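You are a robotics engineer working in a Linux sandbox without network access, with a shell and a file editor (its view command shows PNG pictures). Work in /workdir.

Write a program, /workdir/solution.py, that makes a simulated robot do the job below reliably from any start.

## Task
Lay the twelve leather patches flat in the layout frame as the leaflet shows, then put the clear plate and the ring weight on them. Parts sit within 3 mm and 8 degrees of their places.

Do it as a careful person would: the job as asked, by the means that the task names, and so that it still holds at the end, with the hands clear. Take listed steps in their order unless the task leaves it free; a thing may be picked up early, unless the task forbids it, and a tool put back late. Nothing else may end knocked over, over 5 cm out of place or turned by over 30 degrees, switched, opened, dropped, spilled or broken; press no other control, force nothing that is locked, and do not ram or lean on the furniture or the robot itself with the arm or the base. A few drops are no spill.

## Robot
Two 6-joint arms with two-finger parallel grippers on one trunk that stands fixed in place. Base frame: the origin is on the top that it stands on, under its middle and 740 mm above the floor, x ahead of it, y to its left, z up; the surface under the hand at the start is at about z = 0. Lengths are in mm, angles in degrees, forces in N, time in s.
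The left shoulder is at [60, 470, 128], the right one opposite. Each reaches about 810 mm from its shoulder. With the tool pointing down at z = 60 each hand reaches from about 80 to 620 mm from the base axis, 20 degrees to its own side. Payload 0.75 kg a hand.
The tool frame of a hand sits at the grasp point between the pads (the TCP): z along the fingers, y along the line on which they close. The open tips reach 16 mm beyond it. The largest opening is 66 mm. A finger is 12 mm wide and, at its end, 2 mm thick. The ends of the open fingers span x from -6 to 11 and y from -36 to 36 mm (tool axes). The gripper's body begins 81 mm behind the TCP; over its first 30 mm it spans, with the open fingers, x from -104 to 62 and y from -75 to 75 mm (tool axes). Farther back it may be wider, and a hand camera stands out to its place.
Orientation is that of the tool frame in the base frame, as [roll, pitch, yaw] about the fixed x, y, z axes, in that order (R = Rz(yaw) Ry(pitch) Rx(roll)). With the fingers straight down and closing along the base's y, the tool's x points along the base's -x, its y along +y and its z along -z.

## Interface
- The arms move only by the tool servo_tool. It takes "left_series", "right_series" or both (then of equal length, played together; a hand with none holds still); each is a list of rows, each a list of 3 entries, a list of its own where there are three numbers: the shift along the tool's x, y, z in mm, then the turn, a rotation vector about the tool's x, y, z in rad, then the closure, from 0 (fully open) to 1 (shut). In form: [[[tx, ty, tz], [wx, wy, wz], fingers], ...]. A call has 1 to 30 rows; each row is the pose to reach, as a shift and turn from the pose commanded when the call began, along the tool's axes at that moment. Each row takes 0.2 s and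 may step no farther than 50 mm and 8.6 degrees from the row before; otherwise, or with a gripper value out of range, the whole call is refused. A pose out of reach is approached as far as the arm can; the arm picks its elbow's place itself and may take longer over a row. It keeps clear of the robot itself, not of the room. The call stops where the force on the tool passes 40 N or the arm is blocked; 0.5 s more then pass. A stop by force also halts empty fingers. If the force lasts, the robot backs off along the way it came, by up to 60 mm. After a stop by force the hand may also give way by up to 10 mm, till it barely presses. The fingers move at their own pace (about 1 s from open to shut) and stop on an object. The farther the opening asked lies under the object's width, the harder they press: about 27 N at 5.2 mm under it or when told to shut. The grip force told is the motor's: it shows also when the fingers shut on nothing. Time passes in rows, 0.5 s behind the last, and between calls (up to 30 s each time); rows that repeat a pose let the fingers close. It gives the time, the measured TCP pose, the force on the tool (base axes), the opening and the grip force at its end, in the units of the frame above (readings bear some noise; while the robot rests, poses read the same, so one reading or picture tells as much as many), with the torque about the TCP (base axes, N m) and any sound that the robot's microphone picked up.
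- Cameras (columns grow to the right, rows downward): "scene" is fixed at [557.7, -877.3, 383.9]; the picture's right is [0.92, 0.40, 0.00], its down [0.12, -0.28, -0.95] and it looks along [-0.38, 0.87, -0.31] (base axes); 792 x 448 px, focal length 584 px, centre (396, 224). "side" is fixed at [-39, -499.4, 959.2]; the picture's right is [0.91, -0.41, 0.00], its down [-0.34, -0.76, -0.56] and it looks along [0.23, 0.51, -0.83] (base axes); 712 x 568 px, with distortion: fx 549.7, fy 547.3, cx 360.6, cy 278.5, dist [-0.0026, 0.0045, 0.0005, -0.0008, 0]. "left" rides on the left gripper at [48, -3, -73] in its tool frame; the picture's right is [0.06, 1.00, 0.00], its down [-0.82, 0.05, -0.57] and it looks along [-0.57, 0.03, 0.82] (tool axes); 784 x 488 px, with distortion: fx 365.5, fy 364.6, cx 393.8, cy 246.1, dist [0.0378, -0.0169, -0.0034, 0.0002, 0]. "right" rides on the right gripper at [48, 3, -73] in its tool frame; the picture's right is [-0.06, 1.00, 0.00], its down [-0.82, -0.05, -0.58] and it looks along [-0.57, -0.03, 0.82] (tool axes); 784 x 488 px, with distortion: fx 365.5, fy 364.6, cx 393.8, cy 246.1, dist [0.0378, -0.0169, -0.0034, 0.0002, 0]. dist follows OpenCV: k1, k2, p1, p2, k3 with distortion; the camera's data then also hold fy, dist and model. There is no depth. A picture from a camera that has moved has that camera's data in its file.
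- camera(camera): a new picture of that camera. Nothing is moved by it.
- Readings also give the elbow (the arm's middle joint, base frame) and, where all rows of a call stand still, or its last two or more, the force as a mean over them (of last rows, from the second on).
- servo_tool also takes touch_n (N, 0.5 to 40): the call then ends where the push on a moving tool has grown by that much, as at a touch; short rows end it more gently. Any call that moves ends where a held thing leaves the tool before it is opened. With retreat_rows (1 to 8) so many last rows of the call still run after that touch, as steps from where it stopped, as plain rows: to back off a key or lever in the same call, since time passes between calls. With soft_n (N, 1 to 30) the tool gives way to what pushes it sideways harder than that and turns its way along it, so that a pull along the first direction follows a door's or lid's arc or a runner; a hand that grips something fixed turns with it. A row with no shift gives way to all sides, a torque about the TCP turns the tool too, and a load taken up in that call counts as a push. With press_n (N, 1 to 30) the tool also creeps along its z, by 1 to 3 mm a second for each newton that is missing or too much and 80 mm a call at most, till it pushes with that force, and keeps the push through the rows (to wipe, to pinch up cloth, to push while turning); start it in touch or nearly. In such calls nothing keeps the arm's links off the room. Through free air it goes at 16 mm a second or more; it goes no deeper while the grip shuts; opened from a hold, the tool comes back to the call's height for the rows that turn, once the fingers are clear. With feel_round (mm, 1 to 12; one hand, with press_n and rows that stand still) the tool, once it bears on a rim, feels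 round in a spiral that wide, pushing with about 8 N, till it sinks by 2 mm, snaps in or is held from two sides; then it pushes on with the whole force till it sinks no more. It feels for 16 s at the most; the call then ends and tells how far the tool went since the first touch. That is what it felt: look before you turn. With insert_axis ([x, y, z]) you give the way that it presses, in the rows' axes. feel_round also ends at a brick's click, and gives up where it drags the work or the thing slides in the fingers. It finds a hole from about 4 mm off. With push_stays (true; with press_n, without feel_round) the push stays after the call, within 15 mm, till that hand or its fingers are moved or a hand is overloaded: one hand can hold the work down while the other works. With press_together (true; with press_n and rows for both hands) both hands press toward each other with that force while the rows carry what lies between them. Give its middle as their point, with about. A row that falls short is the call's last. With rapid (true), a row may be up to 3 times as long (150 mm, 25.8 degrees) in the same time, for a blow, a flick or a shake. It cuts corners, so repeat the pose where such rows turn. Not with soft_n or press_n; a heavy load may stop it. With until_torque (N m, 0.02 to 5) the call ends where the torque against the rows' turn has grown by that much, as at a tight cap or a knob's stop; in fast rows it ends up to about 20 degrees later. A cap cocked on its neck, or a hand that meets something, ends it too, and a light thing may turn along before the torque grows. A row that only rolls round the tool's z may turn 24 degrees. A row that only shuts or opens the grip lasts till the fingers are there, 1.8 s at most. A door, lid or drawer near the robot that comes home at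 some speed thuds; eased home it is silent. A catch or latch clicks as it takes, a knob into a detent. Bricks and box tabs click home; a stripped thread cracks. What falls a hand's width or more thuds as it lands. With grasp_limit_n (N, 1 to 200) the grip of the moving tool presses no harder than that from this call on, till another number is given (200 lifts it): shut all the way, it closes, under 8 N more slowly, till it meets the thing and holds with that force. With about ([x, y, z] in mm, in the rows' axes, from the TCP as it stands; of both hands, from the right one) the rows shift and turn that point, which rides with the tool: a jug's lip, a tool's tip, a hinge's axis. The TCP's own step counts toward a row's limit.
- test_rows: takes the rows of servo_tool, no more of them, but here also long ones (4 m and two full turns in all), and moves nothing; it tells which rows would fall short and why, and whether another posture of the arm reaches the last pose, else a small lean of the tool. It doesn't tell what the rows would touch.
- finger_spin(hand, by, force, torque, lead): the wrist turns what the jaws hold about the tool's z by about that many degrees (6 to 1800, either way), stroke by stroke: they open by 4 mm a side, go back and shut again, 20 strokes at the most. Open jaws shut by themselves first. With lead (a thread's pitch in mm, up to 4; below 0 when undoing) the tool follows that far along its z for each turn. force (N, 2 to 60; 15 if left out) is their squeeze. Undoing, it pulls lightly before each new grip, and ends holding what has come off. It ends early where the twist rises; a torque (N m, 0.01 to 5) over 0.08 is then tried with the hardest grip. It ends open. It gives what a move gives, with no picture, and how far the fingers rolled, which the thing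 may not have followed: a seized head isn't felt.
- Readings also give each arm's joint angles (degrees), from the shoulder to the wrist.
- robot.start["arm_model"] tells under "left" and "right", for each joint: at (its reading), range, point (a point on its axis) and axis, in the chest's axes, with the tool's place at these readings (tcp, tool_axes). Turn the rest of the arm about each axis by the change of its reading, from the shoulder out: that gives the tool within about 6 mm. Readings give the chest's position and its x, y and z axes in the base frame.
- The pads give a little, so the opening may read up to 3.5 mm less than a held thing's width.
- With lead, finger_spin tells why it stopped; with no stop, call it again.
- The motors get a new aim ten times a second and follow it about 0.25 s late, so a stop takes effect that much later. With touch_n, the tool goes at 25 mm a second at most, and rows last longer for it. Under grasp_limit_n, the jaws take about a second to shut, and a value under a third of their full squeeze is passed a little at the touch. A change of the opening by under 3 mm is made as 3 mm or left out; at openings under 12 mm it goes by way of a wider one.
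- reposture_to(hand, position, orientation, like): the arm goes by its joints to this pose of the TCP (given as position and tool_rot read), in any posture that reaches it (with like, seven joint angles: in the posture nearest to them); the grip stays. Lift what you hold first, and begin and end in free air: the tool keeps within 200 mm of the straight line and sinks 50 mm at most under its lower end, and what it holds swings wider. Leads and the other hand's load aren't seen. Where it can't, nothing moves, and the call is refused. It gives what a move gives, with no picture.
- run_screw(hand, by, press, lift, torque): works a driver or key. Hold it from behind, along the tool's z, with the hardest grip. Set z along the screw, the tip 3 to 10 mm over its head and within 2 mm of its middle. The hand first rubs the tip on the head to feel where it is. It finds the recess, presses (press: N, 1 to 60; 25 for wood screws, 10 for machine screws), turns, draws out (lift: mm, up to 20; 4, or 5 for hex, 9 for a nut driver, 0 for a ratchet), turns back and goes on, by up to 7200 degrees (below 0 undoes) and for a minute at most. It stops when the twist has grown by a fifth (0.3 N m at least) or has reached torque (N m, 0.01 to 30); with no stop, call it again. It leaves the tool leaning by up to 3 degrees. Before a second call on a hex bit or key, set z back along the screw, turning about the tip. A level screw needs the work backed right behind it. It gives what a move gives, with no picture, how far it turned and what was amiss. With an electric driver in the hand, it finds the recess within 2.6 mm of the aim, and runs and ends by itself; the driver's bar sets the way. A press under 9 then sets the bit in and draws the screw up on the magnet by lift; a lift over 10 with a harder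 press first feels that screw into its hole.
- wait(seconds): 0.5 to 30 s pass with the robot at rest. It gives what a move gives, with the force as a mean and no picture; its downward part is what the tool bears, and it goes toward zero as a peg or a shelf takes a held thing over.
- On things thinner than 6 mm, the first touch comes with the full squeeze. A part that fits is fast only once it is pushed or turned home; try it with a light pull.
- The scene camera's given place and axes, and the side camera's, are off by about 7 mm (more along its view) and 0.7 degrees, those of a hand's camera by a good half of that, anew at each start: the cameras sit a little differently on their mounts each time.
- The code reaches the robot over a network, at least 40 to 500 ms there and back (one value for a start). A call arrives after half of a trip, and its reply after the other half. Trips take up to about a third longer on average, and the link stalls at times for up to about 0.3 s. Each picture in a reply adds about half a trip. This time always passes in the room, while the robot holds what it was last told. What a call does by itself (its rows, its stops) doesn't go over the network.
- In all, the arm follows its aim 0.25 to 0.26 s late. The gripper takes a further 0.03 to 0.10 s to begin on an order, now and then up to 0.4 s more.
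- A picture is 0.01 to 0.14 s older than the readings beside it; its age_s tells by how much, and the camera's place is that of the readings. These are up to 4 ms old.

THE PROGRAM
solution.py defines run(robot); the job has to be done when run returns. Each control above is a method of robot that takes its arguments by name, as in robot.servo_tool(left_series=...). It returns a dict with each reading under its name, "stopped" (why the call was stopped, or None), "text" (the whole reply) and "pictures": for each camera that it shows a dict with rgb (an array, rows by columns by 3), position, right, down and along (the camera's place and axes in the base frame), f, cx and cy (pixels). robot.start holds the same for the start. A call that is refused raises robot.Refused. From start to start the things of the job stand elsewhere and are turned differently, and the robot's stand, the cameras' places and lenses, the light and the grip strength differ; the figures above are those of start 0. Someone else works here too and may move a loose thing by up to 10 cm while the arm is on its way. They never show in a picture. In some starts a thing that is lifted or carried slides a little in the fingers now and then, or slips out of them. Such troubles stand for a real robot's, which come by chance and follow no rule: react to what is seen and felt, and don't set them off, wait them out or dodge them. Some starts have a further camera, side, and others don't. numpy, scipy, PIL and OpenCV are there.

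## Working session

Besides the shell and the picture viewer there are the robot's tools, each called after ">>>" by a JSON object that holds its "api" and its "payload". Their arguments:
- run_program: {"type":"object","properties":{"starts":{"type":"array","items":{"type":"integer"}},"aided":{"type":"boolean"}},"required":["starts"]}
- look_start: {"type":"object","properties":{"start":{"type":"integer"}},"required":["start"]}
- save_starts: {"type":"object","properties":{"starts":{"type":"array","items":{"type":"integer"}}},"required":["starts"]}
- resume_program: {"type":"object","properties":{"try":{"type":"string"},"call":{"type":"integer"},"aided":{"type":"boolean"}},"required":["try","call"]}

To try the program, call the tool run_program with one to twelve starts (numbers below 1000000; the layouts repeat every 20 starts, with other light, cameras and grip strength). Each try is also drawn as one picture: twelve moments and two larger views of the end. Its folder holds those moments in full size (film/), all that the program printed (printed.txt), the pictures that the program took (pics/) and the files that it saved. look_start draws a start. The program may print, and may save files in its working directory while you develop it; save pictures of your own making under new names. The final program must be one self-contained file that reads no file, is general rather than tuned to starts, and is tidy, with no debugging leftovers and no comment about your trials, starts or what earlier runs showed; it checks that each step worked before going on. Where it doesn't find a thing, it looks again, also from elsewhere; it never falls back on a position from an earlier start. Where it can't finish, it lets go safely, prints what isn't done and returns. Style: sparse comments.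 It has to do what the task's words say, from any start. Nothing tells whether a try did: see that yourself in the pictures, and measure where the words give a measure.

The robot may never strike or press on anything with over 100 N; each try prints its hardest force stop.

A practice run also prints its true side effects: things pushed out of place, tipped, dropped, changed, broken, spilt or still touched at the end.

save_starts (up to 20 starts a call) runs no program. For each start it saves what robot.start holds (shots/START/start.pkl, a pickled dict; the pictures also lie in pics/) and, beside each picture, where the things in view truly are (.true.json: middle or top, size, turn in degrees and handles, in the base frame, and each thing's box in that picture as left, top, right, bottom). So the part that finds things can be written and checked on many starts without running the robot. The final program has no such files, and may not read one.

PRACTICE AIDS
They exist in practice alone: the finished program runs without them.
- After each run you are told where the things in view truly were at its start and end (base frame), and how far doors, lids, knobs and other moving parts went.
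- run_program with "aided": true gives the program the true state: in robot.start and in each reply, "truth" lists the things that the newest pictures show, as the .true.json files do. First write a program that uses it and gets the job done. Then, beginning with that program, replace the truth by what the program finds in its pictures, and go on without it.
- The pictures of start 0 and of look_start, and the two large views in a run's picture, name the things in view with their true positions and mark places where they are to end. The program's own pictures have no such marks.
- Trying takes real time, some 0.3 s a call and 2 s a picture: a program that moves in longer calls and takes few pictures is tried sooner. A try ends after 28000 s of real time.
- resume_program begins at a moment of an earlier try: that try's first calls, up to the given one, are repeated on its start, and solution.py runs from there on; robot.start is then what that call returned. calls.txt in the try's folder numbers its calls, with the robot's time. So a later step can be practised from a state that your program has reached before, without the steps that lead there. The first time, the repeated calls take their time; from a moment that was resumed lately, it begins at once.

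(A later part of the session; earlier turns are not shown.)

View /workdir/runs/002_start1/pics/000_right.png

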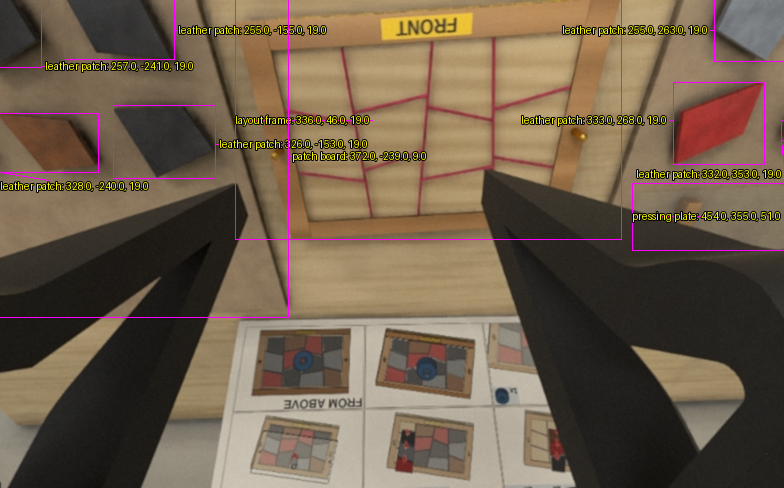

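View /workdir/runs/002_start1/pics/000_side.png

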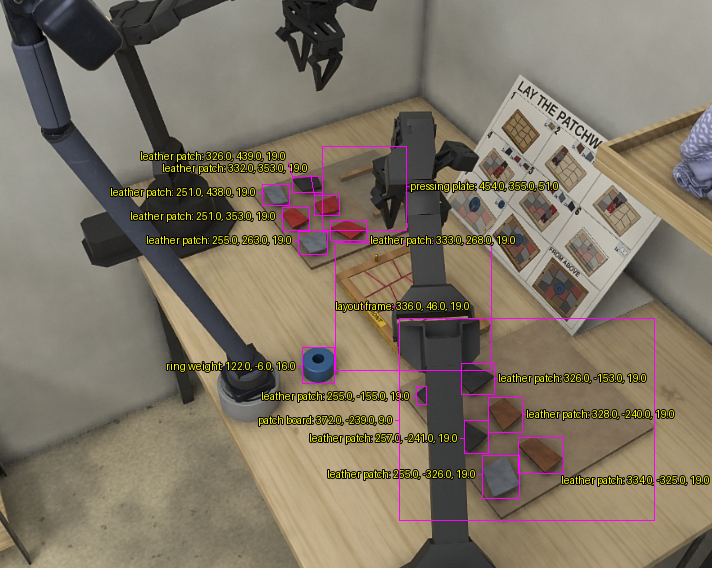

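```bash
cd /workdir; mkdir -p tmp; cat > tmp/sheet.py <<'E'
import cv2,numpy as np,os,json
for cam in ['side','scene','right','left']:
  for g in range(4):
    ims=[]
    for s in range(g*6,min(20,g*6+6)):
        p=f'shots/{s}/pics/000_{cam}.png'
        im=cv2.imread(p) if os.path.exists(p) else np.zeros((100,100,3),np.uint8)
        print(cam,s,im.shape)
        im=cv2.resize(im,(660,int(660*im.shape[0]/im.shape[1])),interpolation=cv2.INTER_AREA)
        c=np.zeros((530 if cam=='side' else 420,660,3),np.uint8); h=min(c.shape[0],im.shape[0]); c[:h]=im[:h]
        cv2.putText(c,str(s),(5,25),0,1,(0,255,255),2); ims.append(c)
    while len(ims)<6: ims.append(np.zeros_like(ims[0]))
    cv2.imwrite(f'tmp/sheet_{cam}_{g}.jpg',np.vstack([np.hstack(ims[:3]),np.hstack(ims[3:])]))
E
python3 tmp/sheet.py | awk '{print $1,$3,$4,$5}' | sort | uniq -c
python3 - <<'E'
import json,pickle
for s in range(20):
    d=json.load(open(f'/workdir/shots/{s}/pics/000_scene.true.json'))['things']
    st=pickle.load(open(f'/workdir/shots/{s}/start.pkl','rb'))
    print(s,st['left_position'],st['right_position'],st['chest position'], 'scene',st['pictures']['scene']['position'],'side',st['pictures']['side']['position'])
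    for t in d:
        if t['name']!='leather patch': print('    ',t['name'],t['centre'],t['size'],t['yaw'],t['foot_top_z'])
    print('    ',[ (t['size'][:2]) for t in d if t['name']=='leather patch'])
E
```

```text
     20 left (488, 784, 3)
     20 right (488, 784, 3)
     20 scene (448, 792, 3)
     20 side (568, 712, 3)
0 [306.6, 390.4, 316.7] [299.2, -470.0, 205.3] [0.1, 0.0, 127.9] scene [ 557.7 -877.3  383.9] side [ -39.  -499.4  959.2]
     layout frame [256.0, -7.0, 19.0] [250.0, 170.0, 37.0] -89.0 [0.0, 37.0]
     pressing plate [397.0, 296.0, 51.0] [250.0, 140.0, 60.0] -92.0 [21.0, 81.0]
     ring weight [424.0, 11.0, 16.0] [54.0, 54.0, 32.0] 12.0 [0.0, 32.0]
     patch board [316.0, -312.0, 9.0] [270.0, 305.0, 17.0] -87.0 [0.0, 17.0]
     [[55.0, 43.0], [50.0, 57.0], [46.0, 45.0], [47.0, 51.0], [56.0, 55.0], [63.0, 38.0], [58.0, 39.0], [52.0, 52.0], [46.0, 55.0], [47.0, 47.0], [50.0, 56.0], [52.0, 42.0]]
1 [284.3, 307.6, 358.1] [290.0, 3.4, 225.6] [0.1, -0.2, 128.1] scene [ 403.5 -799.2  469.6] side [-227.9 -744.6 1026.2]
     layout frame [336.0, 46.0, 19.0] [250.0, 170.0, 37.0] -88.0 [0.0, 37.0]
     pressing plate [454.0, 355.0, 51.0] [250.0, 140.0, 60.0] -89.0 [21.0, 81.0]
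     ring weight [122.0, -6.0, 16.0] [54.0, 54.0, 32.0] 85.0 [0.0, 32.0]
     patch board [372.0, -239.0, 9.0] [270.0, 305.0, 17.0] -89.0 [0.0, 17.0]
     [[55.0, 43.0], [50.0, 57.0], [46.0, 45.0], [47.0, 51.0], [56.0, 55.0], [63.0, 38.0], [58.0, 39.0], [52.0, 52.0], [46.0, 55.0], [47.0, 47.0], [50.0, 56.0], [52.0, 42.0]]
2 [376.5, 416.8, 306.2] [395.9, -469.4, 204.5] [0.0, -0.1, 128.1] scene [-7.000e-01 -9.089e+02  3.347e+02] side [-246.8 -533.4  790.6]
     layout frame [287.0, 13.0, 19.0] [250.0, 170.0, 37.0] -99.0 [0.0, 37.0]
     pressing plate [446.0, 308.0, 51.0] [250.0, 140.0, 60.0] -94.0 [21.0, 81.0]
     ring weight [451.0, -86.0, 16.0] [54.0, 54.0, 32.0] -177.0 [0.0, 32.0]
     patch board [364.0, -291.0, 9.0] [270.0, 305.0, 17.0] -93.0 [0.0, 17.0]
     [[55.0, 43.0], [50.0, 57.0], [46.0, 45.0], [47.0, 51.0], [56.0, 55.0], [63.0, 38.0], [58.0, 39.0], [52.0, 52.0], [46.0, 55.0], [47.0, 47.0], [50.0, 56.0], [52.0, 42.0]]
3 [339.8, 477.7, 344.8] [395.9, -470.2, 204.4] [0.2, 0.0, 128.3] scene [-355.8 -650.   502.7] side [ -90.9 -989.1  960.8]
     layout frame [338.0, 63.0, 19.0] [250.0, 170.0, 37.0] -102.0 [0.0, 37.0]
     pressing plate [451.0, 369.0, 51.0] [250.0, 140.0, 60.0] -90.0 [21.0, 81.0]
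     ring weight [483.0, -185.0, 25.0] [54.0, 54.0, 32.0] 143.0 [9.0, 41.0]
     patch board [356.0, -245.0, 9.0] [270.0, 305.0, 17.0] -94.0 [0.0, 17.0]
     [[55.0, 43.0], [50.0, 57.0], [46.0, 45.0], [47.0, 51.0], [56.0, 55.0], [63.0, 38.0], [58.0, 39.0], [52.0, 52.0], [46.0, 55.0], [47.0, 47.0], [50.0, 56.0], [52.0, 42.0]]
4 [324.0, 347.9, 327.7] [290.1, 3.5, 224.8] [-0.0, -0.2, 128.1] scene [ 312.9 -819.7  477.2] side [-474.5 -752.1 1452.3]
     layout frame [285.0, 71.0, 19.0] [250.0, 170.0, 37.0] -91.0 [0.0, 37.0]
     pressing plate [447.0, 352.0, 51.0] [250.0, 140.0, 60.0] -90.0 [21.0, 81.0]
     ring weight [478.0, -227.0, 25.0] [54.0, 54.0, 32.0] -35.0 [9.0, 41.0]
     patch board [365.0, 352.0, 11.0] [270.0, 305.0, 21.0] -90.0 [0.0, 21.0]
     [[55.0, 43.0], [50.0, 57.0], [46.0, 45.0], [47.0, 51.0], [56.0, 55.0], [63.0, 38.0], [58.0, 39.0], [52.0, 52.0], [46.0, 55.0], [47.0, 47.0], [50.0, 56.0], [52.0, 42.0]]
5 [325.4, 469.9, 309.8] [395.9, -469.4, 204.8] [0.0, -0.0, 128.0] scene [ 293.1 -930.4  337.1] side [-163.5 -411.4  921.5]
     layout frame [285.0, 9.0, 19.0] [250.0, 170.0, 37.0] -109.0 [0.0, 37.0]
     pressing plate [451.0, 329.0, 51.0] [250.0, 140.0, 60.0] -90.0 [21.0, 81.0]
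     ring weight [402.0, -300.0, 25.0] [54.0, 54.0, 32.0] 8.0 [9.0, 41.0]
     patch board [350.0, -311.0, 9.0] [270.0, 305.0, 17.0] -89.0 [0.0, 17.0]
     [[55.0, 43.0], [50.0, 57.0], [46.0, 45.0], [47.0, 51.0], [56.0, 55.0], [63.0, 38.0], [58.0, 39.0], [52.0, 52.0], [46.0, 55.0], [47.0, 47.0], [50.0, 56.0], [52.0, 42.0]]
6 [328.1, 382.6, 333.1] [299.3, -470.2, 205.8] [-0.1, 0.0, 128.1] scene [  49.5 -879.   526.2] side [-391.9 -915.5 1496.1]
     layout frame [240.0, 54.0, 19.0] [250.0, 170.0, 37.0] -95.0 [0.0, 37.0]
     pressing plate [403.0, 346.0, 51.0] [250.0, 140.0, 60.0] -91.0 [21.0, 81.0]
     ring weight [342.0, -158.0, 25.0] [54.0, 54.0, 32.0] -21.0 [9.0, 41.0]
     patch board [303.0, -247.0, 9.0] [270.0, 305.0, 17.0] -85.0 [0.0, 17.0]
     [[55.0, 43.0], [50.0, 57.0], [46.0, 45.0], [47.0, 51.0], [56.0, 55.0], [63.0, 38.0], [58.0, 39.0], [52.0, 52.0], [46.0, 55.0], [47.0, 47.0], [50.0, 56.0], [52.0, 42.0]]
7 [274.5, 351.1, 283.2] [395.7, -470.6, 204.4] [0.1, 0.0, 127.9] scene [ -423.3 -1436.1   805.3] side [  36.8 -777.7  702. ]
     layout frame [330.0, 50.0, 19.0] [250.0, 170.0, 37.0] -97.0 [0.0, 37.0]
     pressing plate [447.0, 352.0, 51.0] [250.0, 140.0, 60.0] -90.0 [21.0, 81.0]
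     ring weight [438.0, -344.0, 25.0] [54.0, 54.0, 32.0] 125.0 [9.0, 41.0]
     patch board [362.0, -262.0, 9.0] [270.0, 305.0, 17.0] -92.0 [0.0, 17.0]
     [[55.0, 43.0], [50.0, 57.0], [46.0, 45.0], [47.0, 51.0], [56.0, 55.0], [63.0, 38.0], [58.0, 39.0], [52.0, 52.0], [46.0, 55.0], [47.0, 47.0], [50.0, 56.0], [52.0, 42.0]]
8 [314.0, 485.0, 271.6] [290.2, 0.5, 225.0] [0.0, 0.2, 128.0] scene [  326.1 -1208.8   478.8] side [ -268.2 -1169.1  1233.3]
     layout frame [291.0, 62.0, 19.0] [250.0, 170.0, 37.0] -95.0 [0.0, 37.0]
     pressing plate [447.0, 352.0, 51.0] [250.0, 140.0, 60.0] -90.0 [21.0, 81.0]
     ring weight [373.0, -364.0, 25.0] [54.0, 54.0, 32.0] -139.0 [9.0, 41.0]
     patch board [365.0, 352.0, 11.0] [270.0, 305.0, 21.0] -90.0 [0.0, 21.0]
     [[55.0, 43.0], [50.0, 57.0], [46.0, 45.0], [47.0, 51.0], [56.0, 55.0], [63.0, 38.0], [58.0, 39.0], [52.0, 52.0], [46.0, 55.0], [47.0, 47.0], [50.0, 56.0], [52.0, 42.0]]
9 [285.4, 388.8, 276.4] [289.7, 2.4, 224.1] [0.1, -0.1, 127.9] scene [ 318.9 -801.   482.8] side [-580.  -995.1 1152.9]
     layout frame [336.0, 72.0, 19.0] [250.0, 170.0, 37.0] -90.0 [0.0, 37.0]
     pressing plate [447.0, 352.0, 51.0] [250.0, 140.0, 60.0] -90.0 [21.0, 81.0]
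     ring weight [446.0, -184.0, 25.0] [54.0, 54.0, 32.0] 6.0 [9.0, 41.0]
     patch board [365.0, 352.0, 11.0] [270.0, 305.0, 21.0] -90.0 [0.0, 21.0]
     [[55.0, 43.0], [50.0, 57.0], [46.0, 45.0], [47.0, 51.0], [56.0, 55.0], [63.0, 38.0], [58.0, 39.0], [52.0, 52.0], [46.0, 55.0], [47.0, 47.0], [50.0, 56.0], [52.0, 42.0]]
10 [286.6, 426.9, 355.3] [395.9, -470.1, 204.3] [-0.1, -0.0, 127.8] scene [ -382.1 -1511.9   617.5] side [-140.8 -484.8  906.4]
     layout frame [339.0, 32.0, 19.0] [250.0, 170.0, 37.0] -91.0 [0.0, 37.0]
     pressing plate [451.0, 365.0, 51.0] [250.0, 140.0, 60.0] -89.0 [21.0, 81.0]
     ring weight [499.0, -233.0, 25.0] [54.0, 54.0, 32.0] -5.0 [9.0, 41.0]
     patch board [361.0, -258.0, 9.0] [270.0, 305.0, 17.0] -91.0 [0.0, 17.0]
     [[55.0, 43.0], [50.0, 57.0], [46.0, 45.0], [47.0, 51.0], [56.0, 55.0], [63.0, 38.0], [58.0, 39.0], [52.0, 52.0], [46.0, 55.0], [47.0, 47.0], [50.0, 56.0], [52.0, 42.0]]
11 [345.0, 431.5, 273.9] [290.8, 2.2, 228.1] [0.2, -0.0, 127.9] scene [  156.5 -1183.1   444. ] side [ -337.8 -1065.6  1271.2]
     layout frame [318.0, 66.0, 19.0] [250.0, 170.0, 37.0] -94.0 [0.0, 37.0]
     pressing plate [447.0, 352.0, 51.0] [250.0, 140.0, 60.0] -90.0 [21.0, 81.0]
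     ring weight [438.0, -321.0, 25.0] [54.0, 54.0, 32.0] -98.0 [9.0, 41.0]
     patch board [365.0, 352.0, 11.0] [270.0, 305.0, 21.0] -90.0 [0.0, 21.0]
     [[55.0, 43.0], [50.0, 57.0], [46.0, 45.0], [47.0, 51.0], [56.0, 55.0], [63.0, 38.0], [58.0, 39.0], [52.0, 52.0], [46.0, 55.0], [47.0, 47.0], [50.0, 56.0], [52.0, 42.0]]
12 [370.6, 339.2, 255.1] [288.7, -18.6, 224.8] [0.0, 0.1, 127.9] scene [  193.5 -1236.9   436.3] side [ -214.2 -1151.7  1293.6]
     layout frame [297.0, 17.0, 19.0] [250.0, 170.0, 37.0] -95.0 [0.0, 37.0]
     pressing plate [447.0, 302.0, 51.0] [250.0, 140.0, 60.0] -90.0 [21.0, 81.0]
     ring weight [485.0, -193.0, 25.0] [54.0, 54.0, 32.0] 142.0 [9.0, 41.0]
     patch board [365.0, 302.0, 11.0] [270.0, 305.0, 21.0] -90.0 [0.0, 21.0]
     [[55.0, 43.0], [50.0, 57.0], [46.0, 45.0], [47.0, 51.0], [56.0, 55.0], [63.0, 38.0], [58.0, 39.0], [52.0, 52.0], [46.0, 55.0], [47.0, 47.0], [50.0, 56.0], [52.0, 42.0]]
13 [275.7, 428.9, 341.2] [290.2, 0.2, 224.2] [-0.0, -0.1, 128.0] scene [ -173.2 -1045.4   589.3] side [-103.   441.3  937.4]
     layout frame [336.0, 59.0, 19.0] [250.0, 170.0, 37.0] -98.0 [0.0, 37.0]
     pressing plate [455.0, 367.0, 51.0] [250.0, 140.0, 60.0] -89.0 [21.0, 81.0]
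     ring weight [398.0, -273.0, 25.0] [54.0, 54.0, 32.0] 84.0 [9.0, 41.0]
     patch board [350.0, -244.0, 9.0] [270.0, 305.0, 17.0] -90.0 [0.0, 17.0]
     [[55.0, 43.0], [50.0, 57.0], [46.0, 45.0], [47.0, 51.0], [56.0, 55.0], [63.0, 38.0], [58.0, 39.0], [52.0, 52.0], [46.0, 55.0], [47.0, 47.0], [50.0, 56.0], [52.0, 42.0]]
14 [312.6, 441.4, 322.7] [395.7, -469.5, 204.5] [-0.0, -0.0, 128.0] scene [  152.1 -1225.9   624.3] side [ -645.6 -1491.6  1537.2]
     layout frame [330.0, 64.0, 19.0] [250.0, 170.0, 37.0] -91.0 [0.0, 37.0]
     pressing plate [447.0, 352.0, 51.0] [250.0, 140.0, 60.0] -90.0 [21.0, 81.0]
     ring weight [431.0, -148.0, 25.0] [54.0, 54.0, 32.0] 60.0 [9.0, 41.0]
     patch board [360.0, -248.0, 9.0] [270.0, 305.0, 17.0] -96.0 [0.0, 17.0]
     [[55.0, 43.0], [50.0, 57.0], [46.0, 45.0], [47.0, 51.0], [56.0, 55.0], [63.0, 38.0], [58.0, 39.0], [52.0, 52.0], [46.0, 55.0], [47.0, 47.0], [50.0, 56.0], [52.0, 42.0]]
15 [274.2, 316.6, 340.8] [395.7, -470.0, 204.7] [0.1, 0.0, 128.0] scene [  -1.1 -906.2  364.7] side [ 156.8 -655.4  889.6]
     layout frame [298.0, 52.0, 19.0] [250.0, 170.0, 37.0] -89.0 [0.0, 37.0]
     pressing plate [447.0, 352.0, 51.0] [250.0, 140.0, 60.0] -90.0 [21.0, 81.0]
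     ring weight [397.0, -350.0, 25.0] [54.0, 54.0, 32.0] 165.0 [9.0, 41.0]
     patch board [344.0, -264.0, 9.0] [270.0, 305.0, 17.0] -89.0 [0.0, 17.0]
     [[55.0, 43.0], [50.0, 57.0], [46.0, 45.0], [47.0, 51.0], [56.0, 55.0], [63.0, 38.0], [58.0, 39.0], [52.0, 52.0], [46.0, 55.0], [47.0, 47.0], [50.0, 56.0], [52.0, 42.0]]
16 [305.8, 373.4, 251.7] [289.8, 2.7, 224.2] [0.1, -0.0, 128.1] scene [  410.1 -1095.    655.8] side [  65.2 -580.6  821.5]
     layout frame [285.0, 42.0, 19.0] [250.0, 170.0, 37.0] -93.0 [0.0, 37.0]
     pressing plate [398.0, 358.0, 51.0] [250.0, 140.0, 60.0] -94.0 [21.0, 81.0]
     ring weight [441.0, -260.0, 25.0] [54.0, 54.0, 32.0] -41.0 [9.0, 41.0]
     patch board [316.0, 363.0, 11.0] [270.0, 305.0, 21.0] -94.0 [0.0, 21.0]
     [[55.0, 43.0], [50.0, 57.0], [46.0, 45.0], [47.0, 51.0], [56.0, 55.0], [63.0, 38.0], [58.0, 39.0], [52.0, 52.0], [46.0, 55.0], [47.0, 47.0], [50.0, 56.0], [52.0, 42.0]]
17 [366.8, 410.4, 249.1] [395.8, -470.1, 204.8] [-0.1, -0.1, 128.0] scene [  362.4 -1284.8   410.3] side [ -387.3 -1277.9  1116.5]
     layout frame [287.0, 57.0, 19.0] [250.0, 170.0, 37.0] -91.0 [0.0, 37.0]
     pressing plate [447.0, 355.0, 51.0] [250.0, 140.0, 60.0] -92.0 [21.0, 81.0]
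     ring weight [454.0, 26.0, 16.0] [54.0, 54.0, 32.0] 41.0 [0.0, 32.0]
     patch board [365.0, 357.0, 11.0] [270.0, 305.0, 21.0] -92.0 [0.0, 21.0]
     [[55.0, 43.0], [50.0, 57.0], [46.0, 45.0], [47.0, 51.0], [56.0, 55.0], [63.0, 38.0], [58.0, 39.0], [52.0, 52.0], [46.0, 55.0], [47.0, 47.0], [50.0, 56.0], [52.0, 42.0]]
18 [303.2, 289.0, 272.6] [395.6, -470.3, 204.3] [0.0, 0.0, 127.8] scene [  65.8 -903.5  436.1] side [ -332.3 -1291.9  1127.9]
     layout frame [316.0, 6.0, 19.0] [250.0, 170.0, 37.0] -89.0 [0.0, 37.0]
     pressing plate [448.0, 307.0, 51.0] [250.0, 140.0, 60.0] -94.0 [21.0, 81.0]
     ring weight [475.0, -106.0, 16.0] [54.0, 54.0, 32.0] -145.0 [0.0, 32.0]
     patch board [344.0, -304.0, 9.0] [270.0, 305.0, 17.0] -90.0 [0.0, 17.0]
     [[55.0, 43.0], [50.0, 57.0], [46.0, 45.0], [47.0, 51.0], [56.0, 55.0], [63.0, 38.0], [58.0, 39.0], [52.0, 52.0], [46.0, 55.0], [47.0, 47.0], [50.0, 56.0], [52.0, 42.0]]
19 [347.1, 360.4, 299.8] [395.9, -470.3, 204.3] [0.2, -0.1, 128.1] scene [   84.1 -1219.3   620.1] side [ -425.5 -1324.6  1015. ]
     layout frame [298.0, 41.0, 19.0] [250.0, 170.0, 37.0] -90.0 [0.0, 37.0]
     pressing plate [447.0, 352.0, 51.0] [250.0, 140.0, 60.0] -90.0 [21.0, 81.0]
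     ring weight [427.0, -301.0, 25.0] [54.0, 54.0, 32.0] 61.0 [9.0, 41.0]
     patch board [365.0, 352.0, 11.0] [270.0, 305.0, 21.0] -90.0 [0.0, 21.0]
     [[55.0, 43.0], [50.0, 57.0], [46.0, 45.0], [47.0, 51.0], [56.0, 55.0], [63.0, 38.0], [58.0, 39.0], [52.0, 52.0], [46.0, 55.0], [47.0, 47.0], [50.0, 56.0], [52.0, 42.0]]
```

View /workdir/tmp/sheet_side_0.jpg

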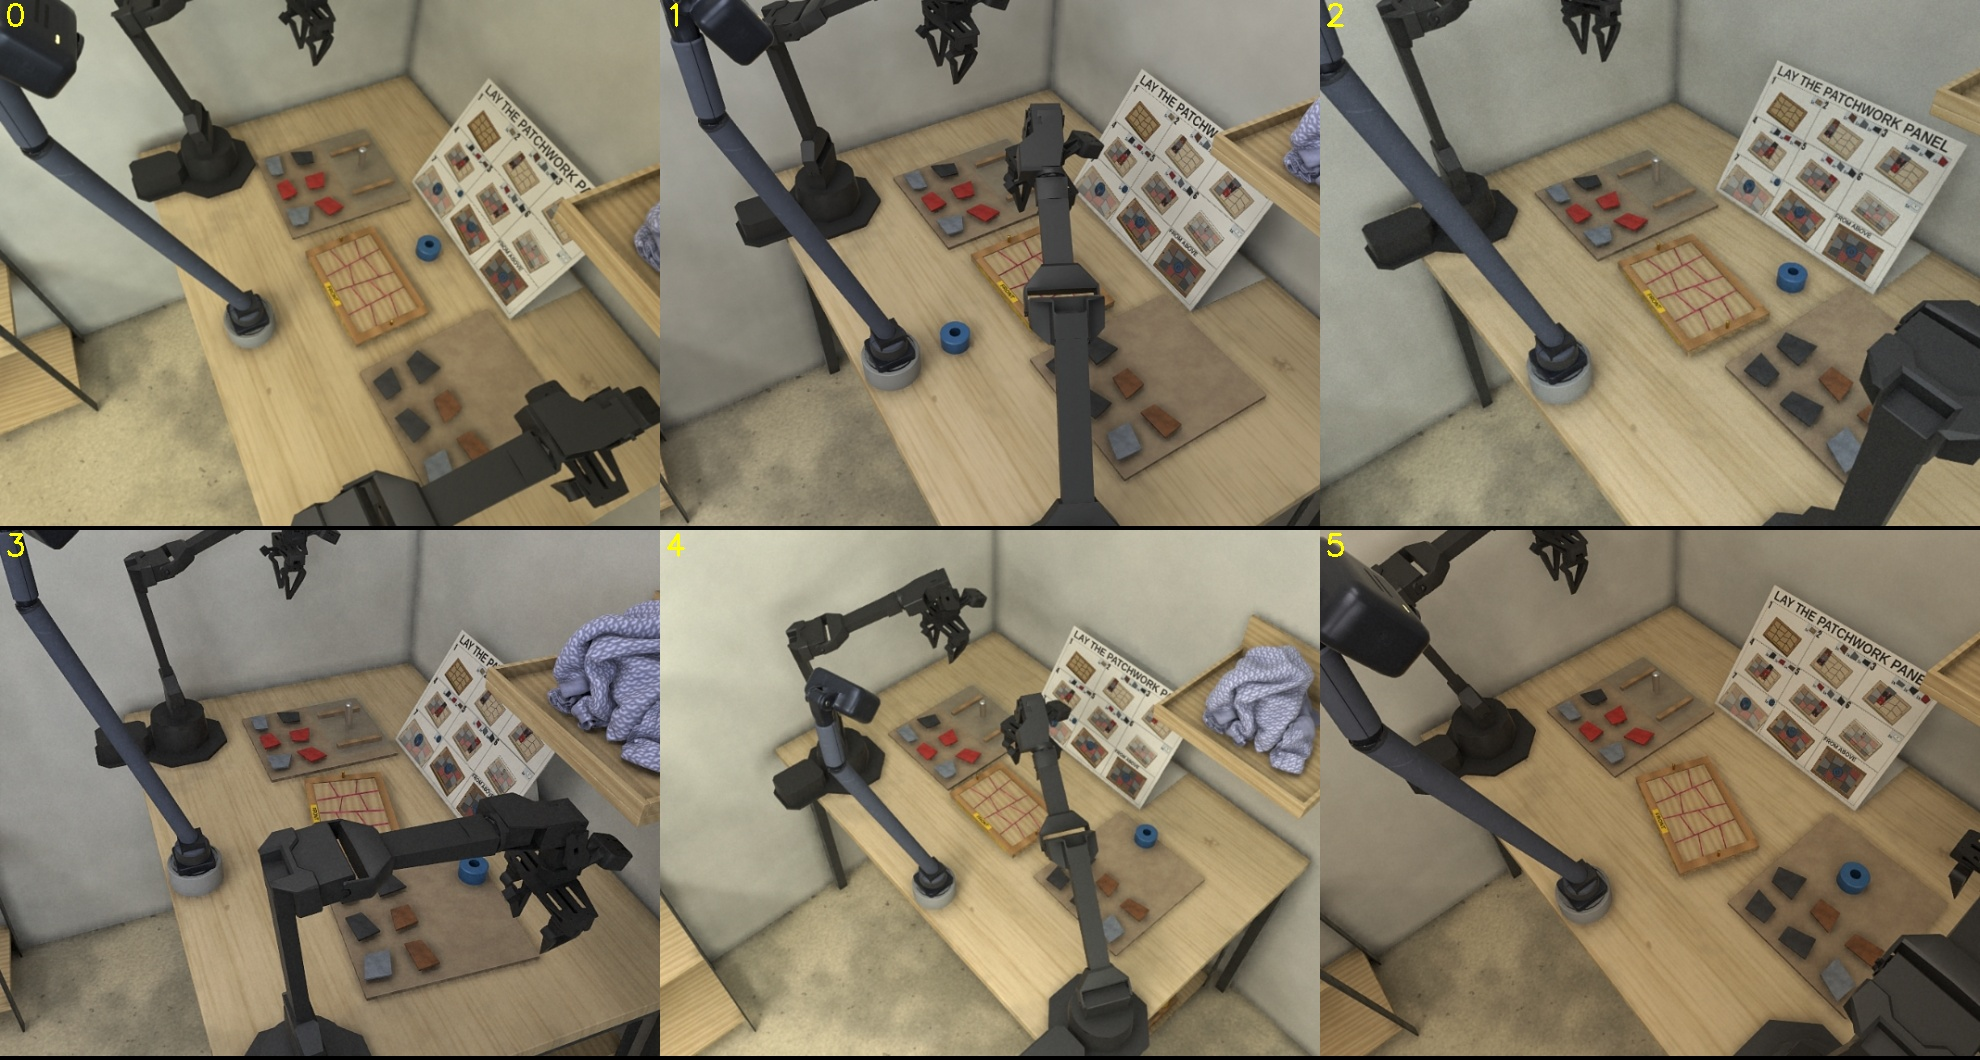

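View /workdir/tmp/sheet_scene_0.jpg

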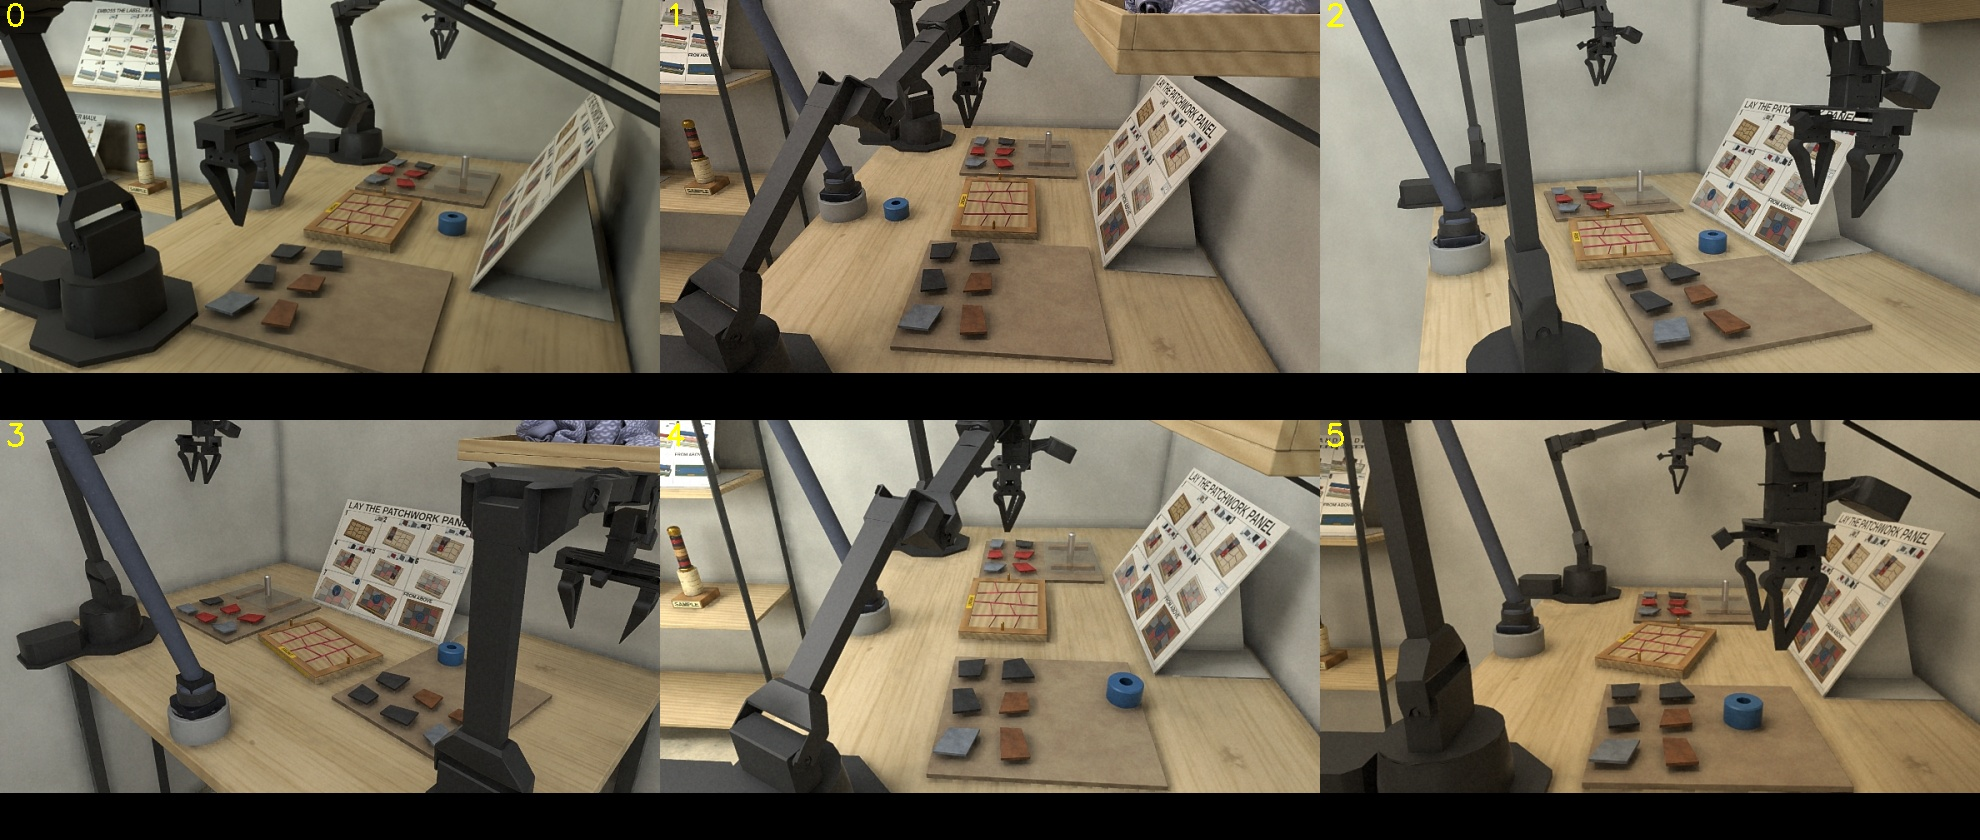

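View /workdir/tmp/sheet_right_1.jpg

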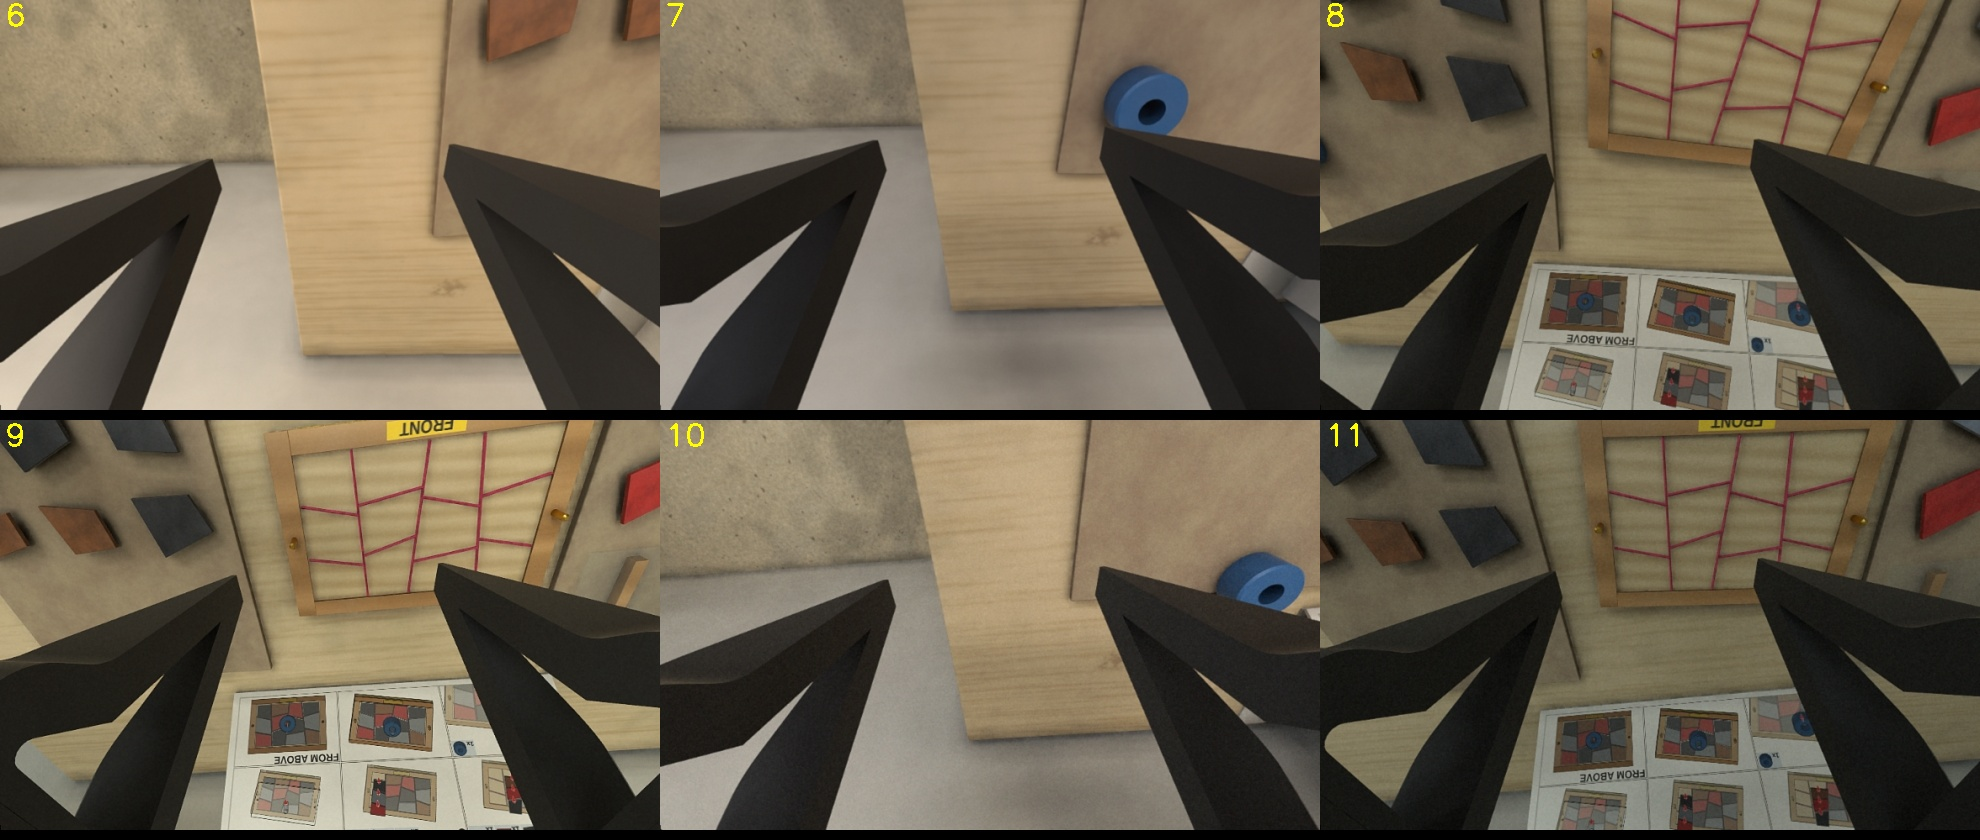

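```bash
cd /workdir; cat > lib0.py <<'E'
import numpy as np, cv2, pickle, time
from scipy.spatial.transform import Rotation as Rot
np.set_printoptions(precision=2, suppress=True, linewidth=160)
def rpy(a): return Rot.from_euler('xyz', a, degrees=True).as_matrix()
DOWN = np.diag([-1., 1., -1.])
def down(yaw=0, pitch=0):
    return Rot.from_euler('z', yaw, degrees=True).as_matrix() @ Rot.from_euler('y', -pitch, degrees=True).as_matrix() @ DOWN
LOG=[]
class Arm:
    def __init__(s, robot, side):
        s.r, s.side = robot, side
        s.take(robot.start); s.cp, s.cR = s.p.copy(), s.R.copy(); s.g = 0.
    def take(s, d):
        s.last=d
        s.p = np.array(d[s.side+'_position'], float); s.R = rpy(d[s.side+'_tool_rot'])
        s.f = np.array(d[s.side+'_contact_force']); s.w = d[s.side+'_gripper_width']; s.q=np.array(d[s.side+'_joint angles'])
    def go(s, p=None, R=None, g=None, step=35., hold=0, **kw):
        p = s.cp if p is None else np.array(p, float); R = s.cR if R is None else R
        if g is not None: s.g = g
        t = s.cR.T @ (p - s.cp); w = Rot.from_matrix(s.cR.T @ R).as_rotvec()
        n = int(max(1, np.ceil(np.linalg.norm(t)/step), np.ceil(np.degrees(np.linalg.norm(w))/7)))
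        rows = [[(t*k/n).tolist(), (w*k/n).tolist(), s.g] for k in range(1, n+1)]
        rows += [rows[-1]]*hold
        d = s.r.servo_tool(**{s.side+'_series': rows}, **kw)
        s.cp, s.cR = p.copy(), R.copy(); s.take(d)
        e = np.degrees(Rot.from_matrix(s.R @ s.cR.T).as_rotvec())
        print(f"{s.side} t={d['t']} cmd={s.cp} err={s.p-s.cp} rot={e} f={s.f} w={s.w} gf={d[s.side+'_gripper_force']} q={s.q} stop={d['stopped']} pics={list(d.get('pictures',{}))}")
        return d
    def pic(s, name=None, cam=None):
        d = s.r.camera(camera=cam or s.side)
        d['name']=name; d['cam']=cam or s.side; d['cmd']=(s.cp.copy(), s.cR.copy()); d['read']=(s.p.copy(), s.R.copy(), s.w, s.q)
        LOG.append(d); return d
def dump():
    pickle.dump(LOG, open('log.pkl','wb'))
E
cat > mk.sh <<'E'
#!/bin/bash
cat lib0.py "$1" > solution.py
E
chmod +x mk.sh
cat > e1.py <<'E'
def run(robot):
    L, R = Arm(robot,'left'), Arm(robot,'right')
    print(robot.start.keys()); print(robot.start.get('truth'))
    d=R.go([250,-300,200], down()); print(d['text']); print(d.keys())
    d=R.pic('rboard'); print(d['text']); print(d.keys())
    R.go([230,-310,200], down(0,-25)); R.pic('rboard2')
    R.go([200,-10,200], down(0,-25)); R.pic('frame2')
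    R.go([230,-10,130], down(0,-25)); R.pic('frame3')
    R.go([250,-10,100], down(0,0)); R.pic('frame4')
    for y in (-90,10,110):
        for x,z in ((430,130),(470,210),(510,290)):
            R.go([x,y,z], down(0,25)); R.pic('leaf')
        R.go([430,y,200])
    R.go([300,-300,200], down())
    L.go([230,300,200], down(0,-25)); L.pic('lboard')
    L.go([390,300,200], down(0,-25)); L.pic('plate')
    L.go([370,300,130], down(0,0)); L.pic('plate')
    L.go([370,400,130], down(0,0)); L.pic('plate')
    dump()
E
./mk.sh e1.py
```

```text
(no output)
```

>>> {"api": "run_program", "payload": {"starts": [0], "aided": true}}

```text
start 0: the program ran to its end; ended at 34 s after 40 calls; force stops 2, the hardest at 50 N; side effects: none; picture: runs/003_start0/film.png
truly, at the start (base frame, mm): layout frame middle [256.0, -7.0, 19.0], turned -89.0 degrees; leather patch middle [201.0, -316.0, 19.0], turned -79.0 degrees; leather patch middle [195.0, 213.0, 19.0], turned -104.0 degrees; leather patch middle [272.0, -314.0, 19.0], turned -82.0 degrees; leather patch middle [276.0, 299.0, 19.0], turned -98.0 degrees; leather patch middle [268.0, -226.0, 19.0], turned -73.0 degrees; leather patch middle [198.0, 387.0, 19.0], turned -101.0 degrees; leather patch middle [281.0, -398.0, 19.0], turned -83.0 degrees; leather patch middle [273.0, 215.0, 19.0], turned -81.0 degrees; leather patch middle [273.0, 386.0, 19.0], turned -106.0 degrees; leather patch middle [196.0, -231.0, 19.0], turned -80.0 degrees; leather patch middle [202.0, -402.0, 19.0], turned -91.0 degrees; leather patch middle [195.0, 303.0, 19.0], turned -82.0 degrees; pressing plate middle [397.0, 296.0, 51.0], turned -92.0 degrees; ring weight middle [424.0, 11.0, 16.0], turned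 12.0 degrees; patch board middle [316.0, -312.0, 9.0], turned -87.0 degrees
truly, at the end (base frame, mm): layout frame middle [220.0, -30.0, 19.0], turned -102.0 degrees; leather patch middle [200.0, -402.0, 11.0], turned -79.0 degrees; leather patch middle [195.0, 213.0, 19.0], turned -104.0 degrees; leather patch middle [270.0, -398.0, 11.0], turned -84.0 degrees; leather patch middle [276.0, 299.0, 19.0], turned -98.0 degrees; leather patch middle [248.0, -314.0, 11.0], turned -79.0 degrees; leather patch middle [198.0, 387.0, 19.0], turned -101.0 degrees; leather patch middle [287.0, -476.0, 11.0], turned -75.0 degrees; leather patch middle [273.0, 215.0, 19.0], turned -81.0 degrees; leather patch middle [273.0, 386.0, 19.0], turned -106.0 degrees; leather patch middle [186.0, -306.0, 9.0], turned -85.0 degrees; leather patch middle [209.0, -491.0, 11.0], turned -85.0 degrees; leather patch middle [195.0, 303.0, 19.0], turned -82.0 degrees; pressing plate middle [397.0, 296.0, 51.0], turned -92.0 degrees; ring weight middle [424.0, 11.0, 16.0], turned 12.0 degrees; patch board middle [315.0, 299.0, 11.0], turned -92.0 degrees
 51.2 -22.7  74.2  64.3] stop=None pics=[]
right t=17.6 cmd=[470.  10. 210.] err=[-24.1  -1.8 -49.9] rot=[-0.9  -0.2   0.08] f=[-0.7 -2.8 -0.6] w=65.9 gf=0.0 q=[ 58.   57.1   0.   13.4 -21.7  95.7  52.8] stop=None pics=[]
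right t=18.5 cmd=[510.  10. 290.] err=[ -63.6   -2.3 -129.9] rot=[-0.9  -0.2   0.08] f=[ 0.1 -0.2  1.3] w=65.9 gf=0.1 q=[ 57.9  57.8   0.   12.1 -21.7  96.4  52.5] stop=None pics=[]
right t=20.1 cmd=[430.  10. 200.] err=[ -64.4   -7.8 -149.4] rot=[-2.74  0.87 -0.15] f=[ 2.8  6.7 -0.5] w=65.9 gf=0.1 q=[ 65.   41.2   0.   64.6 -24.8  68.   72.7] stop=None pics=[]
right t=21.5 cmd=[430. 110. 130.] err=[ -59.2  -23.9 -108.5] rot=[-0.45 -0.7  -0.31] f=[-2.1 -6.4  7.1] w=65.1 gf=0.1 q=[ 68.1  70.6   0.   13.8 -24.   86.3  67.8] stop=None pics=[]
right t=22.4 cmd=[470. 110. 210.] err=[ -98.9  -23.7 -188.4] rot=[-0.45 -0.8  -0.01] f=[-1.2 -4.6  2.8] w=65.5 gf=0.0 q=[ 68.1  70.6   0.   13.8 -24.   86.3  67.5] stop=None pics=[]
right t=23.2 cmd=[510. 110. 290.] err=[-138.8  -23.8 -268.3] rot=[-0.54 -0.7   0.14] f=[-0.2  0.7  3.1] w=65.9 gf=0.0 q=[ 68.1  71.4   0.   12.  -23.9  87.1  67. ] stop=None pics=[]
right t=24.8 cmd=[430. 110. 200.] err=[ -66.4  -22.8 -171.9] rot=[ 2.56 -7.39  1.69] f=[-3.  -9.3 -0.7] w=65.9 gf=0.0 q=[ 70.2  57.1   0.   41.5 -31.2  69.3  77.1] stop=stopped in row 4 (right hand): the force on the tool passed its limit at 50 N (the readings are from after the stop); the commanded pose is now the measured one pics=[]
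right t=28.0 cmd=[ 300. -300.  200.] err=[ -23.6   54.6 -176.4] rot=[  7.73 -15.1    3.77] f=[ -5.6 -12.   10.1] w=65.9 gf=0.3 q=[ 49.9  -2.2   0.  138.1 -12.3  28.8  56. ] stop=stopped in row 13 (right hand): the force on the tool passed its limit at 48 N (the readings are from after the stop); the commanded pose is now the measured one pics=[]
left t=29.6 cmd=[230. 300. 200.] err=[2.3 0.4 6.8] rot=[ 0.  -1.   0.1] f=[0.1 0.2 1.5] w=65.9 gf=0.1 q=[ 33.8  -9.7   0.  108.2  13.4 101.5  34.2] stop=None pics=[]
left t=31.2 cmd=[390. 300. 200.] err=[-1.9  0.5 -0.6] rot=[ 0.  -0.2  0.1] f=[-4.7  1.6 -1.7] w=65.9 gf=0.0 q=[ 22.3  17.3   0.   75.8   9.8 109.9  23.9] stop=None pics=[]
left t=32.7 cmd=[370. 300. 130.] err=[ 0.8  1.5 -5.4] rot=[0.5  1.6  0.09] f=[ 3.9 -2.4  0. ] w=65.9 gf=0.0 q=[ 28.3   3.3   0.  106.2   0.4  72.3  28.2] stop=None pics=[]
left t=34.0 cmd=[370. 400. 130.] err=[ 0.8 -1.5 -4.8] rot=[ 0.2  1.1 -0.1] f=[ 4.3 -0.9  0.8] w=65.9 gf=0.0 q=[ 12.9  -3.3   0.  114.    0.1  70.5  12.7] stop=None pics=[]
```

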